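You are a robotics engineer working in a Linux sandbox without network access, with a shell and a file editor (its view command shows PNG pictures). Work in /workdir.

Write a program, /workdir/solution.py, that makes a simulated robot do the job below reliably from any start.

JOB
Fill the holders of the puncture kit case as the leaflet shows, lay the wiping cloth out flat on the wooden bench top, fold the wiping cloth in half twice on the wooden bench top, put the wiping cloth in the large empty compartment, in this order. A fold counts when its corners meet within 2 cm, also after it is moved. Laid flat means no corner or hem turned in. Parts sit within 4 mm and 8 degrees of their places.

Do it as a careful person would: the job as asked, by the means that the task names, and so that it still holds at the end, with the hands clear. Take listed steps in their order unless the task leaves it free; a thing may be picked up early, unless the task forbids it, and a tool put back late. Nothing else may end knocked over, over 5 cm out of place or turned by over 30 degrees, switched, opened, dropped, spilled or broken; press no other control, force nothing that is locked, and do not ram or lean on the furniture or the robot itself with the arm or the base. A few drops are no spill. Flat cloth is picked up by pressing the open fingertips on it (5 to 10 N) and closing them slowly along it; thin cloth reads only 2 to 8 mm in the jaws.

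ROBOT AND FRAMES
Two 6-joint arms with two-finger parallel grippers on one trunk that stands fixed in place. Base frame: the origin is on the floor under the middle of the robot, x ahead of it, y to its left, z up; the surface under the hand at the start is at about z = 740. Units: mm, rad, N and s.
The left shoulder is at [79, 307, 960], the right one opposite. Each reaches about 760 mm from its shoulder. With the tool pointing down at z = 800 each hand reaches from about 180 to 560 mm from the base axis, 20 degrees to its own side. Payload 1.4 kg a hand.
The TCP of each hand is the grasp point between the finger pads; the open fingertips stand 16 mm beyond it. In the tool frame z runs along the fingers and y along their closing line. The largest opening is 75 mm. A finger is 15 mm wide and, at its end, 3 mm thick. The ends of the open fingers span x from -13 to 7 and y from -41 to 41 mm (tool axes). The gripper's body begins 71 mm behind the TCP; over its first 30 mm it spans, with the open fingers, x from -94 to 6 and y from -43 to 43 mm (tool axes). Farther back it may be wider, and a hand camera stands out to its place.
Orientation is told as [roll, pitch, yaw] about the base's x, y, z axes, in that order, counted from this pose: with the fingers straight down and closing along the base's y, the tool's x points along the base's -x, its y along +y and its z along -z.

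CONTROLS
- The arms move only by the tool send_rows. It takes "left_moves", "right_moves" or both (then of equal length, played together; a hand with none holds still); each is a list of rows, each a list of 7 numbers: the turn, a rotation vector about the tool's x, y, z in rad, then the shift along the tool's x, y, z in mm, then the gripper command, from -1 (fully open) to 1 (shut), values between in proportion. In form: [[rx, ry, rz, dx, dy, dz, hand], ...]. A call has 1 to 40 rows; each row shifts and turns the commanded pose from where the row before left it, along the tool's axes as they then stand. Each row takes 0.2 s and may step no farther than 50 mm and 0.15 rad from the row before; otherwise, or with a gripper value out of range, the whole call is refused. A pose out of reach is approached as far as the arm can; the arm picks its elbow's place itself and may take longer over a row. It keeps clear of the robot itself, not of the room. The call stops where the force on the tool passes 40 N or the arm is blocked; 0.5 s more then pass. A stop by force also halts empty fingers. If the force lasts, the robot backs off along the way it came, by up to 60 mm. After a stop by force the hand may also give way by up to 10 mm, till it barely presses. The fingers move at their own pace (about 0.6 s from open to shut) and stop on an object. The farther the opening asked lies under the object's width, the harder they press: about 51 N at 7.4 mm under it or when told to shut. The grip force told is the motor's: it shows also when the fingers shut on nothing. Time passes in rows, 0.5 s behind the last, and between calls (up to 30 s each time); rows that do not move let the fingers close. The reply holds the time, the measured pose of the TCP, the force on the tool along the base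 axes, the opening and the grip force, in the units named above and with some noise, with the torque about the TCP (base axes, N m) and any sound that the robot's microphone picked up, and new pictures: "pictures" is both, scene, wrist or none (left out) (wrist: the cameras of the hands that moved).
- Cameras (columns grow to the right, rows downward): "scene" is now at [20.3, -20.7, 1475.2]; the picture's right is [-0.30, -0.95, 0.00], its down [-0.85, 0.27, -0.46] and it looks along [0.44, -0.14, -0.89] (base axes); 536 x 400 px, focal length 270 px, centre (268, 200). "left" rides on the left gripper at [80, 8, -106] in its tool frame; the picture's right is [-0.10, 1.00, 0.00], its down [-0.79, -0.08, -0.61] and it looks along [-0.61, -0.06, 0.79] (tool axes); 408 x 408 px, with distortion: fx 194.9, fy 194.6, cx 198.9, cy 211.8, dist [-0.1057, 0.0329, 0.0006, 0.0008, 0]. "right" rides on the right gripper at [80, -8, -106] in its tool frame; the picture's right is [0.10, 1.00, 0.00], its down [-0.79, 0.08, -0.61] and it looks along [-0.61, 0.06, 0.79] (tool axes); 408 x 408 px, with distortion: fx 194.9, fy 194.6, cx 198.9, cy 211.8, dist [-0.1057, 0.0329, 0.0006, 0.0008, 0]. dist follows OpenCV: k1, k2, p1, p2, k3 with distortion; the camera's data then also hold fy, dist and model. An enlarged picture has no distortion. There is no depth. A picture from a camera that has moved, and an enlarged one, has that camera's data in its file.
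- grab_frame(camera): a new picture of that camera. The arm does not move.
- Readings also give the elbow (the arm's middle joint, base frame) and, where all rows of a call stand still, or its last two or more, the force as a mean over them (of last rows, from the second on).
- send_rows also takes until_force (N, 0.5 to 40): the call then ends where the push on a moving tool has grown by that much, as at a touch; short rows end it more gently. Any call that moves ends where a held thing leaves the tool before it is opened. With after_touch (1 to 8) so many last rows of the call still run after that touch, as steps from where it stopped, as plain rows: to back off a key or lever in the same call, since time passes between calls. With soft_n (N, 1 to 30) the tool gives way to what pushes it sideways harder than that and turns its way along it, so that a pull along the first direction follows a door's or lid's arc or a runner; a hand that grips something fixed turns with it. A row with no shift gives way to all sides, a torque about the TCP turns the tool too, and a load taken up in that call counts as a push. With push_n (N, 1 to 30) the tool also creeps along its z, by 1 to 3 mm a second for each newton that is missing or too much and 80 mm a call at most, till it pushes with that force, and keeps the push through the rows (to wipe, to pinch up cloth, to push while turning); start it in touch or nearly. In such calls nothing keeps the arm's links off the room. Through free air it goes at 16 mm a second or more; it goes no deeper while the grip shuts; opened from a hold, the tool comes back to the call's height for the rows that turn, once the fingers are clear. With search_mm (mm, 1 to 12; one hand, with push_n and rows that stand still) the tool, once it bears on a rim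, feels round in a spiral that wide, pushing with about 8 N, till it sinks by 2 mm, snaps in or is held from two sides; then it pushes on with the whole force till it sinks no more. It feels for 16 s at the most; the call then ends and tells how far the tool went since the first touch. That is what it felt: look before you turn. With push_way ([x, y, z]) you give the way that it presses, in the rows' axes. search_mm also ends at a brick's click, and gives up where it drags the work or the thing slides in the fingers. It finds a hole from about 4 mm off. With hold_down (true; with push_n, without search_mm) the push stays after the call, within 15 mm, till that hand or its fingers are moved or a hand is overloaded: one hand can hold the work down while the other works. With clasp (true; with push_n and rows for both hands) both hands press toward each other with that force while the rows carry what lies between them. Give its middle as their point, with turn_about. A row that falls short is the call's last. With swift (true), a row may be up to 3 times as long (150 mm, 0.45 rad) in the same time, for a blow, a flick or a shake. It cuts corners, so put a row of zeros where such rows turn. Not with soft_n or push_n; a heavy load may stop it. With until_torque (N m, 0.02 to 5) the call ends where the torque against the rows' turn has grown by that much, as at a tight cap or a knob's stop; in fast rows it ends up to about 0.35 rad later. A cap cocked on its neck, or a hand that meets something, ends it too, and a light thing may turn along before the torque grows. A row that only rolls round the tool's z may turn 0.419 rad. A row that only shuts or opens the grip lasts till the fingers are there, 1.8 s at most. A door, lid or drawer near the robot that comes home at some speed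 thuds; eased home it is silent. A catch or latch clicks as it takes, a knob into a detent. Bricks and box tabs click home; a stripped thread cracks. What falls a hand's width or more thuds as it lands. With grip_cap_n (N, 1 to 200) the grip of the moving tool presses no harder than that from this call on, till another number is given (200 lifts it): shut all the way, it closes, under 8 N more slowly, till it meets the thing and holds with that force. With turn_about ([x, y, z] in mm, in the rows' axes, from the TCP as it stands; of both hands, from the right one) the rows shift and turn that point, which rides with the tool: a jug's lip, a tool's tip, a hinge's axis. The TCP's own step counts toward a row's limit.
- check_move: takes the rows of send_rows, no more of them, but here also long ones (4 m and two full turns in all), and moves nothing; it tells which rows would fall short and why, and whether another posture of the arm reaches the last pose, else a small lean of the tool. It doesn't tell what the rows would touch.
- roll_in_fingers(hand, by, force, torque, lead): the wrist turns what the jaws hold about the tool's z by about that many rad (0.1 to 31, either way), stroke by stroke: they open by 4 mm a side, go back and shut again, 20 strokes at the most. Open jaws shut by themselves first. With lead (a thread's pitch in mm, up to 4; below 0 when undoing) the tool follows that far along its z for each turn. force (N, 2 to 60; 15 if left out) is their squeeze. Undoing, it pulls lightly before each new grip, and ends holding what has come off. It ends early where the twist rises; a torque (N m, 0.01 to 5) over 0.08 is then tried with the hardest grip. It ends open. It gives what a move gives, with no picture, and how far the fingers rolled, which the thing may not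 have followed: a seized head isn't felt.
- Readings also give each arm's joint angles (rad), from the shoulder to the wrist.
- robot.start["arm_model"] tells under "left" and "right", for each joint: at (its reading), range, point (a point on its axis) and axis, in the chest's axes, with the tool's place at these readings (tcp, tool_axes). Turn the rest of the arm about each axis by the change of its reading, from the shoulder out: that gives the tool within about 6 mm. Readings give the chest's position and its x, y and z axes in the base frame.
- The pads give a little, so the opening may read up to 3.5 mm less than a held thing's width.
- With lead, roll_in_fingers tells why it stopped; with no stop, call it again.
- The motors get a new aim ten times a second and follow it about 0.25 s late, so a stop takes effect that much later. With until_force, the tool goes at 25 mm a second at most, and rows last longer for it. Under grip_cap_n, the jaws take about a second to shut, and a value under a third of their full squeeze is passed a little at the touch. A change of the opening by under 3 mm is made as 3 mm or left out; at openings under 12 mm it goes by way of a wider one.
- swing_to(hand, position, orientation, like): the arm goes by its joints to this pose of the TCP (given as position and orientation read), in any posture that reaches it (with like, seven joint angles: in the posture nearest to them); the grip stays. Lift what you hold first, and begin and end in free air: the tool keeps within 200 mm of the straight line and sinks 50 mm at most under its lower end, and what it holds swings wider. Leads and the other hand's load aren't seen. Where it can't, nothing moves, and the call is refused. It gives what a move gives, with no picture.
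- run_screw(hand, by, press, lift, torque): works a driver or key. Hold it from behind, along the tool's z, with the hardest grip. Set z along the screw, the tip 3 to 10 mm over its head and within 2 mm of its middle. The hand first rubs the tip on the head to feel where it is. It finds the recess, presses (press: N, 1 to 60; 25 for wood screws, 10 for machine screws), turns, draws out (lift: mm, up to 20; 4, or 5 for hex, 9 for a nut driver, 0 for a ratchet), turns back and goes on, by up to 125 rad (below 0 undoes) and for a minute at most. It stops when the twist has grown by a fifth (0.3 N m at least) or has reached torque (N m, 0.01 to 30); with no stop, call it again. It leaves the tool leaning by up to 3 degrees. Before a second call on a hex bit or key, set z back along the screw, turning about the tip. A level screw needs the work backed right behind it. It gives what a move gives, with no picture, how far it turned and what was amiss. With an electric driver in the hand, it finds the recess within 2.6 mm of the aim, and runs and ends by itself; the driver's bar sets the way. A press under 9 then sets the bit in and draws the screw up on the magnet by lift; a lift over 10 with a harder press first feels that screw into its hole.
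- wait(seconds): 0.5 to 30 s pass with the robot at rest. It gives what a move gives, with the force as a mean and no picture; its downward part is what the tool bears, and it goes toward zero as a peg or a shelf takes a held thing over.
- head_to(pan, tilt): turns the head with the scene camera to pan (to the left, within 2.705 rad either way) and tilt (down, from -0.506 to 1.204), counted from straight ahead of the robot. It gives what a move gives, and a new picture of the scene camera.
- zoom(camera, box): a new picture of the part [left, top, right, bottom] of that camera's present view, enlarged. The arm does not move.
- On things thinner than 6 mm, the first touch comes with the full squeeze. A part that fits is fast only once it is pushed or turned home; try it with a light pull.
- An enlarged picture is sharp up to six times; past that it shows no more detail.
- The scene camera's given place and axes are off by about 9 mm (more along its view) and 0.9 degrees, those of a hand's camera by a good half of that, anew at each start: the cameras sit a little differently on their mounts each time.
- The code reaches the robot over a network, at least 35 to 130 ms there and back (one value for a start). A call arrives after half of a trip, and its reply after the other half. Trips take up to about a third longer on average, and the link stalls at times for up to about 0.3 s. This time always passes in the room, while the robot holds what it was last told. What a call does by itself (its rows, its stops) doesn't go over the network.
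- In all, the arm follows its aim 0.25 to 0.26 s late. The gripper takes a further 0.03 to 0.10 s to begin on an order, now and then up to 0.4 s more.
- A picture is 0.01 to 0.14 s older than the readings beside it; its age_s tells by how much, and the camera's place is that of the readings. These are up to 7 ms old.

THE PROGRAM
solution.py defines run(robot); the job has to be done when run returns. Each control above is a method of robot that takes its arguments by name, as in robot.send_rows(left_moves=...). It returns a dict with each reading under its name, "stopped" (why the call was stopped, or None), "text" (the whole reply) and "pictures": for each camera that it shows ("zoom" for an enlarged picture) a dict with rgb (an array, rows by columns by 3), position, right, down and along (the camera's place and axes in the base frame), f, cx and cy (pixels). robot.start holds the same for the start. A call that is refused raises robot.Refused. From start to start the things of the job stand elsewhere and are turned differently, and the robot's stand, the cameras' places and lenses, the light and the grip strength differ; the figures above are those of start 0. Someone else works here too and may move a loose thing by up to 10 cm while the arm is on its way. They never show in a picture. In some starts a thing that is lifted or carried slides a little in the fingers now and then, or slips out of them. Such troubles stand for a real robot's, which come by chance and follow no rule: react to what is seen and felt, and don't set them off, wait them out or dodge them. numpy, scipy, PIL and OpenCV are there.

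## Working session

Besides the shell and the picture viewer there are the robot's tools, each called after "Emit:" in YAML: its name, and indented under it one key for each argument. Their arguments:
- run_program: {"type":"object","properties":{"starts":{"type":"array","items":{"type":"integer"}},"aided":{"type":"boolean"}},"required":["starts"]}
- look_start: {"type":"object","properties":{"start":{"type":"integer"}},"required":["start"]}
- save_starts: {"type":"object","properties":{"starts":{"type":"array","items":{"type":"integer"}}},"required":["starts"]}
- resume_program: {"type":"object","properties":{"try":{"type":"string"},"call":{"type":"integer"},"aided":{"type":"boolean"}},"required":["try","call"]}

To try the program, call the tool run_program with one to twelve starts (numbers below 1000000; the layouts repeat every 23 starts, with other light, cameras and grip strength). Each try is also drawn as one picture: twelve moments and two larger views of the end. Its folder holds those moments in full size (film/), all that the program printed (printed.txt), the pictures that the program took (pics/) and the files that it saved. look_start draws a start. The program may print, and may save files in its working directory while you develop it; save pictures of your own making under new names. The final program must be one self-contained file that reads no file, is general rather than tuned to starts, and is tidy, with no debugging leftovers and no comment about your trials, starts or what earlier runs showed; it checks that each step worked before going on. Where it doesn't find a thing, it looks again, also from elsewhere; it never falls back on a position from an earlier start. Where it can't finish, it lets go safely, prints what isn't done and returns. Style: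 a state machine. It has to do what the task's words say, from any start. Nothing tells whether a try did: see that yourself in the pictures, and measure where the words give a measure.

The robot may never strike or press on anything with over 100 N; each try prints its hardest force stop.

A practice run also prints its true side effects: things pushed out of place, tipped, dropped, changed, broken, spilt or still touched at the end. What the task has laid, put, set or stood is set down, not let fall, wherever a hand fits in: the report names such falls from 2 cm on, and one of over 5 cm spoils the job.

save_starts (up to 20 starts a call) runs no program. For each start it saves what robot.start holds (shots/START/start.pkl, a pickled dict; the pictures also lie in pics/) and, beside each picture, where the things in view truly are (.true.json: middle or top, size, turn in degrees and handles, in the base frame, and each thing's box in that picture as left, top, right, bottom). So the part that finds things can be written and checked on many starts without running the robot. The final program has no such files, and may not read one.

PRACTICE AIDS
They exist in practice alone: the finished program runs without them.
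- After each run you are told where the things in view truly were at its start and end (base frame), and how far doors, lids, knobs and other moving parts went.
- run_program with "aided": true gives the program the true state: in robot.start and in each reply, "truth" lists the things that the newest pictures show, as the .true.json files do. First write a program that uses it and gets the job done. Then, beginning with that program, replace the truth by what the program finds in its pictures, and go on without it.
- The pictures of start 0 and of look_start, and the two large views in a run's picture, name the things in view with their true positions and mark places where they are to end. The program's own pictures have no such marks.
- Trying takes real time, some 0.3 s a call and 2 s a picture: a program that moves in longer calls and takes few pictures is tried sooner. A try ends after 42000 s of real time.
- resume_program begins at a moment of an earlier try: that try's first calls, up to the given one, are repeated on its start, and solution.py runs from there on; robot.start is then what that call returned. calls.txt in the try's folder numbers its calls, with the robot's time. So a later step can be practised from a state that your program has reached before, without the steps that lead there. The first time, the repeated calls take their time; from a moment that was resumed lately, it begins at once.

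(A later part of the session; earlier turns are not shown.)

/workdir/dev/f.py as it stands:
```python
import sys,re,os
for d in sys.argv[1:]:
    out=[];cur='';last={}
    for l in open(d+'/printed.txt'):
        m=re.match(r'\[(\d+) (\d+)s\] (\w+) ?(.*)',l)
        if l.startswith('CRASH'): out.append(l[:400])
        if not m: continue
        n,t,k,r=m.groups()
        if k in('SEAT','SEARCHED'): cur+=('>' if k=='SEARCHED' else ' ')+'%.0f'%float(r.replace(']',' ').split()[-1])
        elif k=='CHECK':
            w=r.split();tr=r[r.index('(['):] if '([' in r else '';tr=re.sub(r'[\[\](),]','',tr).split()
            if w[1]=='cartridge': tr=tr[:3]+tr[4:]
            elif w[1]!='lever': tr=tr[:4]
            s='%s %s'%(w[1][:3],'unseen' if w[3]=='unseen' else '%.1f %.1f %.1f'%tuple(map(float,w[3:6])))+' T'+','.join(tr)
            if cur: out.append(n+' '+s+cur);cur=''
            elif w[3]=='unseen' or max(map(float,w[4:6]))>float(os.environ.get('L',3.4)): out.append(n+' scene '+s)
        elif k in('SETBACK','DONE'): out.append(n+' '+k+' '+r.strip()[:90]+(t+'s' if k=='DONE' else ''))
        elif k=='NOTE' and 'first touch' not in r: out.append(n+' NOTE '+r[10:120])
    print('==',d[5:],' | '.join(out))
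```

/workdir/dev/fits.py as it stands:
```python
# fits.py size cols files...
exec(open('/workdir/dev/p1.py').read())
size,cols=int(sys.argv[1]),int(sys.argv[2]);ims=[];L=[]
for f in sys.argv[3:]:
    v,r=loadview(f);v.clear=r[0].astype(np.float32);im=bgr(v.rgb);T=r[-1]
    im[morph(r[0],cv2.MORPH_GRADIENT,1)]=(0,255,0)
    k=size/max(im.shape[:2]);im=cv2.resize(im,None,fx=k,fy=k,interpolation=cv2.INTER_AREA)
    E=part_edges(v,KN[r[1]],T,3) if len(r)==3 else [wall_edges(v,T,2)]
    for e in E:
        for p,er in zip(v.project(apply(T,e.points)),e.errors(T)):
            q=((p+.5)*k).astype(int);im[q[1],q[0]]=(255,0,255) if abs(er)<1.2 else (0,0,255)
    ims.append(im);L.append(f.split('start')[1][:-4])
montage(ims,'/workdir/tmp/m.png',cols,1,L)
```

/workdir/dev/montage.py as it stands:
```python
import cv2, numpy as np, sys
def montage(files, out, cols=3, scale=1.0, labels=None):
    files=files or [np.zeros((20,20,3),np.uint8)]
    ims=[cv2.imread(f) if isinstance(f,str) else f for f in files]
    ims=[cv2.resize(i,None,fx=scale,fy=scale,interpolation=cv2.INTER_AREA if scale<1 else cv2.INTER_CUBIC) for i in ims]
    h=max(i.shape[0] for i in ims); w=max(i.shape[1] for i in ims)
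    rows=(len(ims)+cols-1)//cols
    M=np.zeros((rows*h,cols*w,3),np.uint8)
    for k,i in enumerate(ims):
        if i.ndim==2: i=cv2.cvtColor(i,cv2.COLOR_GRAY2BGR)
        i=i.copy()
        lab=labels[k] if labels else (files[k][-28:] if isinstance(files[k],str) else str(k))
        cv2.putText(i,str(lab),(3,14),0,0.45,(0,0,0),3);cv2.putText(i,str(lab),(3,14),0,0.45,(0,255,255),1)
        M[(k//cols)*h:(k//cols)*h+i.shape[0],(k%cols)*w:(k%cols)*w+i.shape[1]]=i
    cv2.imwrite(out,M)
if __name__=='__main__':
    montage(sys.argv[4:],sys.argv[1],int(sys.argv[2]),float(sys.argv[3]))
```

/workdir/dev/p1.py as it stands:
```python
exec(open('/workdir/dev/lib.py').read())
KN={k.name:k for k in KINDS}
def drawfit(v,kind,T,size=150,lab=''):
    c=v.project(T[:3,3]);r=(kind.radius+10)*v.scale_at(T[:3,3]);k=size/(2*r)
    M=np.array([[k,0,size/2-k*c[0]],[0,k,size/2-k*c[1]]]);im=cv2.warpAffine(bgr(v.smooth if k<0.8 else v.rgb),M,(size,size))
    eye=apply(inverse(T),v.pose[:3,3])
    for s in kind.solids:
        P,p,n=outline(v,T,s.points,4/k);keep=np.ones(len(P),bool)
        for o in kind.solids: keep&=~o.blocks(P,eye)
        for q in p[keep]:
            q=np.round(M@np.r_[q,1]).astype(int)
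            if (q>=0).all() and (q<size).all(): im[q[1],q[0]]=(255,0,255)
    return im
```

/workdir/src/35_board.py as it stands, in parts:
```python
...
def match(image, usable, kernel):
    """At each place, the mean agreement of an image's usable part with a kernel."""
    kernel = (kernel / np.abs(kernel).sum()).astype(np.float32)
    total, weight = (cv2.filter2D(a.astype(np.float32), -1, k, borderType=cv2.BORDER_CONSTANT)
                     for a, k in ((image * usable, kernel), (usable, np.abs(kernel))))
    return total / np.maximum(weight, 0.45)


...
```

Emit:
run_program:
  starts: [1,2,6,10,16,20,21]
  aided: true

```text
start 1: the program ran to its end; ended at 22 s after 23 calls; force stops 0; side effects: none; picture: runs/033_start1/film.png
truly, at the start (base frame, mm): puncture kit case middle [389.0, -122.0, 751.0], turned 118.0 degrees; tyre lever middle [337.0, 268.0, 755.0], turned -74.0 degrees; tyre lever middle [330.0, 153.0, 755.0], turned -90.0 degrees; gas cartridge middle [330.0, 197.0, 760.0], turned -90.0 degrees; gas cartridge middle [330.0, 107.0, 760.0], turned -90.0 degrees; patch tin middle [200.0, 114.0, 760.0], turned -90.0 degrees; spoke key middle [200.0, 184.0, 757.0], turned -90.0 degrees; glue bottle middle [225.0, 242.0, 775.0], turned -52.0 degrees; wiping cloth middle [610.0, 237.0, 761.0], its own corners [[646.0, 266.0, 741.0], [678.0, 196.0, 741.0], [530.0, 184.0, 741.0], [574.0, 355.0, 741.0]], 32% lying open; wooden bench top top [540.0, -250.0, 740.0], turned -90.0 degrees; large empty compartment top [304.0, -167.0, 744.0], turned 118.0 degrees; puncture parts board middle [270.0, 175.0, 746.0], turned -90.0 degrees
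truly, at the end (base frame, mm): puncture kit case middle [389.0, -122.0, 751.0], turned 118.0 degrees; tyre lever middle [330.0, 153.0, 755.0], turned -90.0 degrees; gas cartridge middle [330.0, 197.0, 760.0], turned -90.0 degrees; gas cartridge middle [330.0, 107.0, 760.0], turned -90.0 degrees; patch tin middle [200.0, 114.0, 760.0], turned -90.0 degrees; spoke key middle [200.0, 184.0, 757.0], turned -90.0 degrees; glue bottle middle [225.0, 242.0, 775.0], turned -52.0 degrees; wiping cloth middle [610.0, 237.0, 761.0], its own corners [[646.0, 266.0, 741.0], [678.0, 196.0, 741.0], [530.0, 184.0, 741.0], [574.0, 355.0, 741.0]], 32% lying open; wooden bench top top [540.0, -250.0, 740.0], turned -90.0 degrees; large empty compartment top [304.0, -167.0, 744.0], turned 118.0 degrees; puncture parts board middle [270.0, 175.0, 746.0], turned -90.0 degrees; puncture kit leaflet middle [844.0, -132.0, 873.0], turned -88.0 degrees

start 2: the program ran to its end; ended at 549 s after 357 calls; force stops 0; side effects: none; picture: runs/033_start2/film.png
truly, at the start (base frame, mm): puncture kit case middle [339.0, -52.0, 751.0], turned -91.0 degrees; tyre lever middle [395.0, 105.0, 755.0], turned -90.0 degrees; tyre lever middle [330.0, 153.0, 755.0], turned -90.0 degrees; gas cartridge middle [330.0, 197.0, 760.0], turned -90.0 degrees; gas cartridge middle [284.0, 100.0, 760.0], turned -61.0 degrees; patch tin middle [349.0, 258.0, 760.0], turned -45.0 degrees; spoke key middle [248.0, 238.0, 757.0], turned 10.0 degrees; glue bottle middle [182.0, 129.0, 775.0], turned -170.0 degrees; wiping cloth middle [555.0, 296.0, 757.0], its own corners [[578.0, 324.0, 744.0], [626.0, 273.0, 741.0], [494.0, 244.0, 741.0], [462.0, 387.0, 739.0]], 27% lying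 open; wooden bench top top [540.0, -250.0, 740.0], turned -90.0 degrees; large empty compartment top [435.0, -54.0, 744.0], turned -91.0 degrees; puncture parts board middle [270.0, 175.0, 746.0], turned -90.0 degrees
truly, at the end (base frame, mm): puncture kit case middle [339.0, -52.0, 751.0], turned -91.0 degrees; tyre lever middle [274.0, -29.0, 750.0], turned -91.0 degrees; tyre lever middle [275.0, 17.0, 750.0], turned -91.0 degrees; gas cartridge middle [274.0, -75.0, 755.0], turned -91.0 degrees; gas cartridge middle [271.0, -121.0, 755.0], turned -92.0 degrees; patch tin middle [361.0, 246.0, 760.0], turned -44.0 degrees; spoke key middle [248.0, 238.0, 757.0], turned 10.0 degrees; glue bottle middle [182.0, 129.0, 775.0], turned -170.0 degrees; wiping cloth middle [555.0, 296.0, 757.0], its own corners [[578.0, 324.0, 744.0], [626.0, 273.0, 741.0], [494.0, 244.0, 741.0], [462.0, 387.0, 739.0]], 27% lying open; wooden bench top top [540.0, -250.0, 740.0], turned -90.0 degrees; large empty compartment top [435.0, -55.0, 744.0], turned -91.0 degrees; puncture parts board middle [270.0, 175.0, 746.0], turned -90.0 degrees

start 6: the program ran to its end; ended at 850 s after 555 calls; force stops 0; side effects: none; picture: runs/033_start6/film.png
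truly, at the start (base frame, mm): puncture kit case middle [453.0, -196.0, 751.0], turned -105.0 degrees; tyre lever middle [475.0, 170.0, 754.0], turned -110.0 degrees; tyre lever middle [439.0, 48.0, 755.0], turned -89.0 degrees; gas cartridge middle [438.0, 92.0, 760.0], turned -89.0 degrees; gas cartridge middle [484.0, -6.0, 760.0], turned -105.0 degrees; patch tin middle [310.0, 6.0, 760.0], turned -89.0 degrees; spoke key middle [308.0, 76.0, 757.0], turned -89.0 degrees; glue bottle middle [342.0, 152.0, 775.0], turned -35.0 degrees; wiping cloth middle [689.0, 132.0, 756.0], its own corners [[745.0, 161.0, 741.0], [758.0, 89.0, 741.0], [627.0, 53.0, 743.0], [675.0, 258.0, 741.0]], 32% lying open; large empty compartment top [546.0, -220.0, 744.0], turned -105.0 degrees; torch middle [489.0, 644.0, 970.0], turned 1.0 degrees; puncture parts board middle [378.0, 69.0, 746.0], turned -89.0 degrees
truly, at the end (base frame, mm): puncture kit case middle [444.0, -198.0, 751.0], turned -105.0 degrees; tyre lever middle [400.0, -115.0, 750.0], turned -105.0 degrees; tyre lever middle [388.0, -159.0, 750.0], turned -104.0 degrees; gas cartridge middle [362.0, -248.0, 755.0], turned -105.0 degrees; gas cartridge middle [374.0, -204.0, 755.0], turned -105.0 degrees; patch tin middle [309.0, -98.0, 755.0], turned -95.0 degrees; glue bottle middle [343.0, 153.0, 775.0], turned -36.0 degrees; wiping cloth middle [689.0, 132.0, 756.0], its own corners [[745.0, 161.0, 741.0], [758.0, 89.0, 741.0], [627.0, 53.0, 743.0], [675.0, 258.0, 741.0]], 32% lying open; wooden bench top top [640.0, -350.0, 740.0], turned -90.0 degrees; large empty compartment top [537.0, -224.0, 744.0], turned -105.0 degrees; puncture parts board middle [379.0, 69.0, 746.0], turned -89.0 degrees

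start 10: the program ran to its end; ended at 696 s after 450 calls; force stops 0; side effects: none; picture: runs/033_start10/film.png
truly, at the start (base frame, mm): puncture kit case middle [348.0, -202.0, 751.0], turned 79.0 degrees; tyre lever middle [309.0, 177.0, 754.0], turned -63.0 degrees; tyre lever middle [321.0, 52.0, 755.0], turned -96.0 degrees; gas cartridge middle [326.0, 95.0, 760.0], turned -96.0 degrees; gas cartridge middle [316.0, 6.0, 760.0], turned -96.0 degrees; patch tin middle [188.0, 27.0, 760.0], turned -96.0 degrees; spoke key middle [212.0, 110.0, 757.0], turned 169.0 degrees; glue bottle middle [182.0, 177.0, 775.0], turned 125.0 degrees; wiping cloth middle [583.0, 184.0, 760.0], its own corners [[623.0, 199.0, 741.0], [648.0, 104.0, 741.0], [474.0, 149.0, 743.0], [558.0, 297.0, 716.0]], 27% lying open; wooden bench top top [540.0, -350.0, 740.0], turned -90.0 degrees; large empty compartment top [254.0, -184.0, 744.0], turned 79.0 degrees; puncture parts board middle [264.0, 80.0, 746.0], turned -96.0 degrees
truly, at the end (base frame, mm): puncture kit case middle [348.0, -202.0, 751.0], turned 79.0 degrees; tyre lever middle [399.0, -284.0, 750.0], turned 79.0 degrees; tyre lever middle [409.0, -238.0, 750.0], turned 78.0 degrees; gas cartridge middle [427.0, -148.0, 755.0], turned 79.0 degrees; gas cartridge middle [416.0, -192.0, 755.0], turned 78.0 degrees; patch tin middle [491.0, -293.0, 755.0], turned -66.0 degrees; spoke key middle [505.0, -225.0, 752.0], turned 100.0 degrees; glue bottle middle [182.0, 177.0, 775.0], turned 125.0 degrees; wiping cloth middle [583.0, 184.0, 760.0], its own corners [[623.0, 199.0, 741.0], [648.0, 104.0, 741.0], [474.0, 149.0, 743.0], [558.0, 297.0, 716.0]], 27% lying open; wooden bench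 top top [540.0, -350.0, 740.0], turned -90.0 degrees; puncture parts board middle [264.0, 80.0, 746.0], turned -96.0 degrees; torch middle [389.0, 644.0, 970.0], turned 1.0 degrees

start 16: the program ran to its end; ended at 560 s after 377 calls; force stops 0; side effects: none; picture: runs/033_start16/film.png
truly, at the start (base frame, mm): puncture kit case middle [447.0, -62.0, 751.0], turned -83.0 degrees; tyre lever middle [403.0, 330.0, 751.0], turned -84.0 degrees; tyre lever middle [404.0, 203.0, 755.0], turned -87.0 degrees; gas cartridge middle [363.0, 248.0, 760.0], turned -102.0 degrees; gas cartridge middle [406.0, 156.0, 760.0], turned -87.0 degrees; patch tin middle [306.0, 145.0, 760.0], turned -5.0 degrees; spoke key middle [273.0, 228.0, 757.0], turned -87.0 degrees; glue bottle middle [270.0, 287.0, 775.0], turned -87.0 degrees; wiping cloth middle [612.0, 313.0, 753.0], its own corners [[631.0, 343.0, 743.0], [674.0, 288.0, 741.0], [513.0, 229.0, 741.0], [529.0, 422.0, 741.0]], 34% lying open; wooden bench top top [590.0, -200.0, 740.0], turned -90.0 degrees; large empty compartment top [542.0, -51.0, 744.0], turned -83.0 degrees; puncture parts board middle [343.0, 222.0, 746.0], turned -87.0 degrees
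truly, at the end (base frame, mm): puncture kit case middle [446.0, -62.0, 751.0], turned -83.0 degrees; tyre lever middle [378.0, -46.0, 750.0], turned -83.0 degrees; tyre lever middle [374.0, -2.0, 750.0], turned -83.0 degrees; gas cartridge middle [390.0, -137.0, 755.0], turned -83.0 degrees; gas cartridge middle [385.0, -92.0, 755.0], turned -83.0 degrees; patch tin middle [282.0, -20.0, 755.0], turned -27.0 degrees; spoke key middle [291.0, -90.0, 752.0], turned -130.0 degrees; glue bottle middle [297.0, -148.0, 770.0], turned 128.0 degrees; wiping cloth middle [612.0, 313.0, 753.0], its own corners [[631.0, 343.0, 743.0], [674.0, 288.0, 741.0], [513.0, 229.0, 741.0], [529.0, 422.0, 741.0]], 34% lying open; wooden bench top top [590.0, -200.0, 740.0], turned -90.0 degrees; large empty compartment top [542.0, -51.0, 744.0], turned -83.0 degrees; puncture parts board middle [343.0, 222.0, 746.0], turned -87.0 degrees

start 20: the program ran to its end; ended at 554 s after 358 calls; force stops 0; side effects: pk tin is still touched; picture: runs/033_start20/film.png
truly, at the start (base frame, mm): puncture kit case middle [338.0, -192.0, 751.0], turned -77.0 degrees; tyre lever middle [321.0, 177.0, 754.0], turned 158.0 degrees; tyre lever middle [251.0, 43.0, 755.0], turned -3.0 degrees; gas cartridge middle [320.0, 98.0, 760.0], turned -88.0 degrees; gas cartridge middle [358.0, 24.0, 760.0], turned 68.0 degrees; patch tin middle [193.0, 10.0, 760.0], turned -88.0 degrees; spoke key middle [245.0, 138.0, 757.0], turned -81.0 degrees; glue bottle middle [196.0, 158.0, 775.0], turned 34.0 degrees; wiping cloth middle [505.0, 158.0, 756.0], its own corners [[556.0, 178.0, 741.0], [587.0, 119.0, 741.0], [395.0, 121.0, 742.0], [466.0, 283.0, 741.0]], 30% lying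 open; wooden bench top top [540.0, -350.0, 740.0], turned -90.0 degrees; large empty compartment top [431.0, -170.0, 744.0], turned -77.0 degrees; puncture parts board middle [260.0, 74.0, 746.0], turned -88.0 degrees
truly, at the end (base frame, mm): puncture kit case middle [338.0, -192.0, 751.0], turned -77.0 degrees; tyre lever middle [269.0, -184.0, 750.0], turned -77.0 degrees; tyre lever middle [260.0, -140.0, 750.0], turned -77.0 degrees; gas cartridge middle [280.0, -229.0, 755.0], turned -77.0 degrees; gas cartridge middle [290.0, -273.0, 755.0], turned -77.0 degrees; patch tin middle [183.0, -167.0, 789.0], turned -25.0 degrees; wiping cloth middle [505.0, 158.0, 756.0], its own corners [[556.0, 178.0, 741.0], [587.0, 119.0, 741.0], [395.0, 121.0, 742.0], [466.0, 283.0, 741.0]], 30% lying open; wooden bench top top [540.0, -350.0, 740.0], turned -90.0 degrees; puncture parts board middle [260.0, 74.0, 746.0], turned -88.0 degrees

start 21: the program ran to its end; ended at 513 s after 317 calls; force stops 0; side effects: none; picture: runs/033_start21/film.png
truly, at the start (base frame, mm): puncture kit case middle [356.0, -215.0, 751.0], turned -87.0 degrees; tyre lever middle [309.0, 179.0, 754.0], turned 17.0 degrees; tyre lever middle [309.0, 54.0, 755.0], turned -95.0 degrees; gas cartridge middle [313.0, 97.0, 760.0], turned -95.0 degrees; gas cartridge middle [338.0, 3.0, 760.0], turned -101.0 degrees; patch tin middle [177.0, 26.0, 760.0], turned -95.0 degrees; spoke key middle [198.0, 103.0, 757.0], turned 41.0 degrees; glue bottle middle [225.0, 152.0, 775.0], turned -173.0 degrees; wiping cloth middle [576.0, 206.0, 759.0], its own corners [[622.0, 229.0, 741.0], [639.0, 157.0, 741.0], [488.0, 156.0, 744.0], [541.0, 276.0, 692.0]],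 26% lying open; wooden bench top top [540.0, -350.0, 740.0], turned -90.0 degrees; large empty compartment top [452.0, -210.0, 744.0], turned -87.0 degrees; puncture parts board middle [251.0, 80.0, 746.0], turned -95.0 degrees
truly, at the end (base frame, mm): puncture kit case middle [356.0, -215.0, 751.0], turned -87.0 degrees; tyre lever middle [290.0, -195.0, 750.0], turned -87.0 degrees; tyre lever middle [286.0, -150.0, 750.0], turned -87.0 degrees; gas cartridge middle [290.0, -242.0, 755.0], turned -87.0 degrees; gas cartridge middle [295.0, -287.0, 755.0], turned -87.0 degrees; patch tin middle [176.0, 26.0, 760.0], turned -95.0 degrees; spoke key middle [198.0, 103.0, 757.0], turned 41.0 degrees; glue bottle middle [225.0, 152.0, 775.0], turned -173.0 degrees; wiping cloth middle [576.0, 206.0, 759.0], its own corners [[622.0, 229.0, 741.0], [639.0, 157.0, 741.0], [488.0, 156.0, 744.0], [541.0, 276.0, 692.0]], 26% lying open; wooden bench top top [540.0, -350.0, 740.0], turned -90.0 degrees; large empty compartment top [452.0, -210.0, 744.0], turned -87.0 degrees; puncture parts board middle [251.0, 80.0, 746.0], turned -95.0 degrees
```

```bash
cd /workdir && python3 dev/f.py runs/033*
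```

```text
== 033_start1 CRASH Setback('the left arm could not be calibrated') [('run', 2328), ('main', 2336), ('calibrate', 1463)]

== 033_start10 49 SETBACK the tyre lever is not where it was seen | 145 lev 1.0 1.1 0.4 T0,2,0,0,0 5>3 2>-1 | 188 lev 1.1 0.2 0.4 T0,1,0,0,-1 -1>-1 | 230 car 0.8 1.1 0.1 T1,0,0,-1 -0>-2 | 249 NOTE stopped in row 8 (right hand): the held thing left the tool; the commanded pose is now the measured one | 249 SETBACK a move was stopped: stopped in row 8 (right hand): the held thing left the tool; the comma | 300 car 0.7 1.2 0.2 T-2,1,0,0 -1>-1 | 340 tin 1.0 0.5 0.1 T-1,1,0,0 -1>-1 | 386 key 0.4 1.6 2.2 T0,2,0,0 0>0 | 397 NOTE {'right hand out of reach, approached as far as the arm can': 'row 19 (row 19: joint 4 at its end (1 is at the | 397 SETBACK a move was stopped: right hand out of reach, approached as far as the arm can: row 19 (row | 428 SETBACK the glue bottle is not where it was seen | 439 NOTE {'right hand out of reach, approached as far as the arm can': 'row 19 (row 19: joint 4 at its end (1 is at the | 439 SETBACK a move was stopped: right hand out of reach, approached as far as the arm can: row 19 (row | 450 NOTE {'right hand out of reach, approached as far as the arm can': 'row 19 (row 19: joint 4 at its end (1 is at the | 450 SETBACK a move was stopped: right hand out of reach, approached as far as the arm can: row 19 (row
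== 033_start16 88 lev 1.0 1.7 0.3 T2,-1,0,0,0 5>-3 | 151 lev 1.1 1.4 0.5 T1,2,0,0,0 9>7 8>3 | 198 car 0.8 1.3 0.7 T2,2,0,0 -2>-1 | 237 car 0.8 0.8 0.2 T2,1,0,-1 1>-1 | 276 tin 0.9 0.4 0.3 T0,1,0,0 -2>-2 | 322 key 0.8 0.8 0.2 T1,0,0,0 -0>0 | 370 bot 0.6 1.6 0.2 T0,1,0,0 -3>-4 | 377 DONE 559s
== 033_start2 79 lev 1.0 1.2 0.3 T1,-1,0,0,0 -2>-2 | 125 lev 1.0 1.3 0.4 T1,-1,0,0,0 -0>-0 | 163 car 0.6 0.8 2.8 T2,-1,0,0 -1>-1 | 205 car 0.8 2.2 0.5 T0,-1,0,-1 0>-1 | 226 SETBACK the case is not where it was seen | 254 SETBACK the case is not where it was seen | 278 SETBACK the case is not where it was seen | 305 SETBACK the case is not where it was seen | 328 SETBACK the case is not where it was seen | 352 SETBACK the case is not where it was seen
== 033_start20 84 lev 1.0 1.1 0.8 T2,-1,0,0,0 -1>-2 | 127 lev 1.0 1.9 0.3 T1,0,0,0,0 3>-2 | 174 car 0.7 1.2 2.2 T1,0,0,0 2>0 | 215 car 0.7 1.0 0.3 T1,1,0,0 -2>-2 | 263 SETBACK the case is not where it was seen | 278 SETBACK the patch tin is not where it was seen | 306 NOTE {'left hand out of reach, approached as far as the arm can': "row 1 (row 1: the arm would meet the robot's bod | 306 SETBACK a move was stopped: left hand out of reach, approached as far as the arm can: row 1 (row 1 | 357 SETBACK the case is not where it was seen | 358 NOTE {'left hand out of reach, approached as far as the arm can': "row 1 (row 1: the arm would meet the robot's bod | CRASH Setback("a move was stopped: left hand out of reach, approached as far as the arm can: row 1 (row 1: the arm would meet the robot's body; short by 5.0 mm and 0.0 rad)") [('run', 2328), ('main', 2344), ('put_back', 1893), ('_carry', 1858), ('go', 1327)]

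== 033_start21 86 lev 1.0 1.3 0.4 T0,0,0,0,0 3>-1 | 135 lev 1.0 3.2 1.2 T-1,1,0,0,-1 2>1 | 135 SETBACK the tyre lever does not sit in its holder | 182 lev 1.1 1.4 0.5 T1,0,0,0,0 1>1 | 227 car 0.8 2.8 0.1 T-1,-1,0,0 -0>-2 | 272 car 0.8 0.9 0.5 T2,0,0,0 1>-1 | 281 SETBACK there is no way to grip the patch tin | 290 SETBACK there is no way to grip the patch tin | 299 SETBACK there is no way to grip the patch tin | 308 SETBACK there is no way to grip the patch tin | 317 SETBACK there is no way to grip the patch tin
== 033_start6 80 lev 1.0 0.6 0.5 T1,0,0,0,0 -3>-4 | 142 lev 1.1 5.1 2.3 T5,1,3,4,0 4>4 4>4 | 142 SETBACK the tyre lever does not sit in its holder | 199 lev 1.0 0.5 0.7 T1,0,0,0,0 -1>-1 | 241 car 0.8 2.1 0.6 T0,0,0,1 -0>-1 | 287 car 0.7 8.2 1.8 T11,-1,2,0 2>2 | 287 SETBACK the gas cartridge does not sit in its holder | 308 SETBACK the case is not where it was seen | 331 SETBACK the gas cartridge was not gripped | 385 car 0.8 7.2 1.4 T8,0,2,-1 4>2 | 385 SETBACK the gas cartridge does not sit in its holder | 430 car 0.8 1.7 0.4 T-1,-1,0,0 -2>-2 | 472 tin 1.0 1.1 0.8 T1,0,0,0 0>0 | 522 key 0.8 2.4 0.5 T1,0,0,0 7>1 | 550 SETBACK the case is not where it was seen
```

```bash
cd /workdir && cat > dev/l.sh <<'E'
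#!/bin/bash
# l.sh run from to [exclude]
awk -v a=$2 -v b=$3 '{if(match($0,/\[[0-9]+ /)){n=substr($0,RSTART+1,RLENGTH-2)+0}; if(n>=a&&n<=b)print}' /workdir/runs/$1/printed.txt | grep -v "${4:-lag\|ease\|fits\|CHECK.* 4.2 \|survey}" | sed -E 's/^ *~?\[([0-9]*) [0-9]*s\]/\1/; s/([0-9]\.[0-9])[0-9]+/\1/g; s/ +/ /g; s/\[ /[/g; s/ \]/]/g; s/,//g' | cut -c1-${W:-130}
E
chmod +x dev/l.sh; dev/l.sh 033_start1 0 30; dev/l.sh 033_start6 250 310;  python3 dev/fits.py 260 6 $(ls runs/033_start6/02[5-8]*_{hold,case}.pkl runs/033_start6/0287_check.pkl runs/033_start6/01[0-3]*_hold.pkl | sort | sed -n '2p;4,7p;9p')
```

```text
8 find_case [0.1 1.0] 1.0
9 sight scene 1.0 0.7 [-0.2 0.0 0.0 0.0 -1.6 0.6]
11 sight left 0.9 3.2 [0.6 1.5 1.7 5.4 -12.1 8.2]
13 sight left 0.9 8.7 [-0.7 -0.4 -0.3 9.3 1.0 3.0]
15 sight left 0.9 4.3 [-0.5 -0.5 0.1 -0.7 -2.2 0.3]
17 sight left 0.9 3.1 [0.1 -0.0 0.1 2.2 0.0 3.0]
19 sight left 0.9 0.9 [-0.2 0.2 -0.0 -0.8 -0.3 -0.6]
21 sight left 1.0 1.3 [-0.1 -0.0 -0.1 -1.4 -0.7 -0.2]
23 sight left 1.0 2.3 [-0.0 -0.0 -0.0 2.1 -1.1 -0.1]
23 mount before [-0. -0.0 -0.0 2.5 3.9 9.1]
CRASH Setback('the left arm could not be calibrated') [('run' 2328) ('main' 2336) ('calibrate' 1463)]
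 
250 look gas cartridge 0.7 [-0.8 1.3 -0.3] [0. -0. 0.0] 0.0
250 GRASP gas cartridge right 2.2 yaw 0.0 tilt 0.3 sway -0.0
257 gripped 20.7 22.2 [1.1 0.5 4.0]
259 hold 0.7 0.7 [0.0 -0. 0.1] 0.4 20.5
259 PLACE 0.6 []
261 sight right 0.9 2.3 [-0.5 -0.4 -0.1 0.5 -0.6 0.6]
263 hold 0.7 0.7 [-0.2 -0.0 0.0] 0.1 20.5
263 case 0.6 [0.5 0.6 0.1 -0.8 -0.2 -0.5]
280 SEAT gas cartridge 2 [-0.0 -0.5 1.6]
281 SEARCHED [6.7 -0.5 1.8]
287 case 0.7 [-1.1 -0.5 -0.0 0.6 0.0 0.4]
287 CHECK gas cartridge 3.2 0.6 8.1 1.7 ([11 -1 2] 4 0)
287 SETBACK the gas cartridge does not sit in its holder
289 sight scene 0.8 0.0 [-0.0 0.0 -0.0 -0.0 -0.0 0.1]
294 board 2.8 [380.6 67.5 749.]
294 case 1.0 [-0.0 0.1 -0.0 0.4 -0.3 -0.4]
296 look gas cartridge 0.7 [-0.5 1.0 0.8] [0. 0. 0.] 0.0
296 GRASP gas cartridge right 0.9 yaw -0.2 tilt 0.1 sway 0.0
303 gripped 29.2 22.2 [-0.1 -0.2 -0.4]
306 hold 0.6 0.6 [0.0 0.0 0.2] 0.3 29.4
306 PLACE 0.3 []
308 sight right 0.6 1401.0 [-4.1 4.5 -0.1 -7.5 -1.6 23.9]
308 SETBACK the case is not where it was seen
```

View /workdir/tmp/m.png

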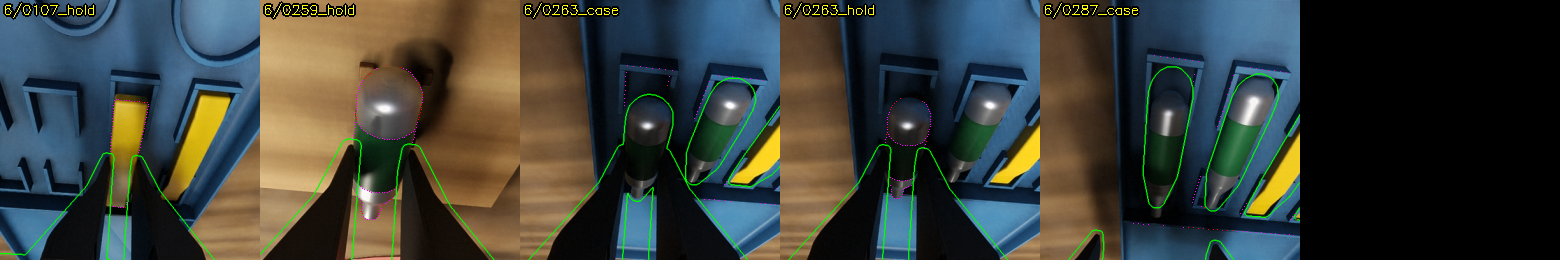

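```bash
cd /workdir && python3 dev/montage.py tmp/m.png 7 0.5 $(ls runs/033_start1/pics/*left.png | tail -7); dev/l.sh 033_start6 95 142 | head -20;  dev/l.sh 033_start10 46 49 "lag\|ease"; dev/l.sh 033_start10 244 250 "ease"
```

```text
99 gripped 17.2 17.3 [-0.7 0.7 -0.6]
102 hold 0.8 0.8 [-0.4 -0.4 0.0] 0.5 17.2
102 PLACE 0.5 []
105 sight right 0.9 3.4 [0.1 0.2 -0.1 0.5 -1.1 -1.0]
107 hold 0.7 0.7 [-0.2 0.0 -0.0] 0.3 17.2
107 case 0.8 [-0.2 0.0 -0.1 -0.5 -0.3 0.5]
122 SEAT tyre lever 2 [1.2 -0.3 4.3]
123 SEARCHED [1.4 -0.1 4.4]
125 hold 0.7 0.6 [0. -0. 0.] 0.0 17.2
125 case 0.8 [-0.1 -0. 0.0 -0.4 0.7 0.4]
134 SEAT tyre lever 3 [0.1 -0.9 3.8]
136 SEARCHED [1.7 0.1 3.8]
142 case 0.8 [0.0 0.6 0.0 0.8 -0.3 -1.1]
142 CHECK tyre lever 3.2 1.0 5.0 2.2 ([5 1 3] 4 0)
142 SETBACK the tyre lever does not sit in its holder
47 fits tyre lever [0.8]
47 fits gas cartridge [0.5 0.3]
47 fits patch tin [0.8]
47 fits spoke key [0.3 0.3 0.6]
47 fits glue bottle [0.4]
49 fits tyre lever [0.]
49 SETBACK the tyre lever is not where it was seen
244 lag right [-0.0 0.0 0.2 -0.0 -0.4 -1.0] [0.4 0.9 0.3] [] None
245 lag right [-0.0 0.0 0.1 0.2 -0.8 -0.8] [1.2 0.7 0.3] ['grip_cap_n'] None
245 gripped 21.1 22.2 [0.1 0.0 -1.1]
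246 lag right [-0.9 -0.3 -0.3 -1.9 3.4 7.0] [0.8 1. -1.4] [] None
247 lag right [0.1 0.0 0.2 -0.4 -1.6 -1.2] [-1.1 -2.5 -0.8] [] None
248 hold 0.7 0.7 [0.1 0.0 -0.1] 0.3 21.1
248 PLACE 0.5 []
249 NOTE send_rows stopped in row 8 (right hand): the held thing left the tool; the commanded pose is now the measured one
249 lag right [12.8 -2.6 -137.0 86.8 153.1 3.0] [1.7 2. -0.8] [] stopped in row 8 (right hand): the held thing left the tool; the 
249 SETBACK a move was stopped: stopped in row 8 (right hand): the held thing left the tool; the commanded pose is now the measure
250 lag right [0.0 0.1 -0.2 -0.6 0.1 0.2] [-0.5 -1.2 -0.5] [] None
```

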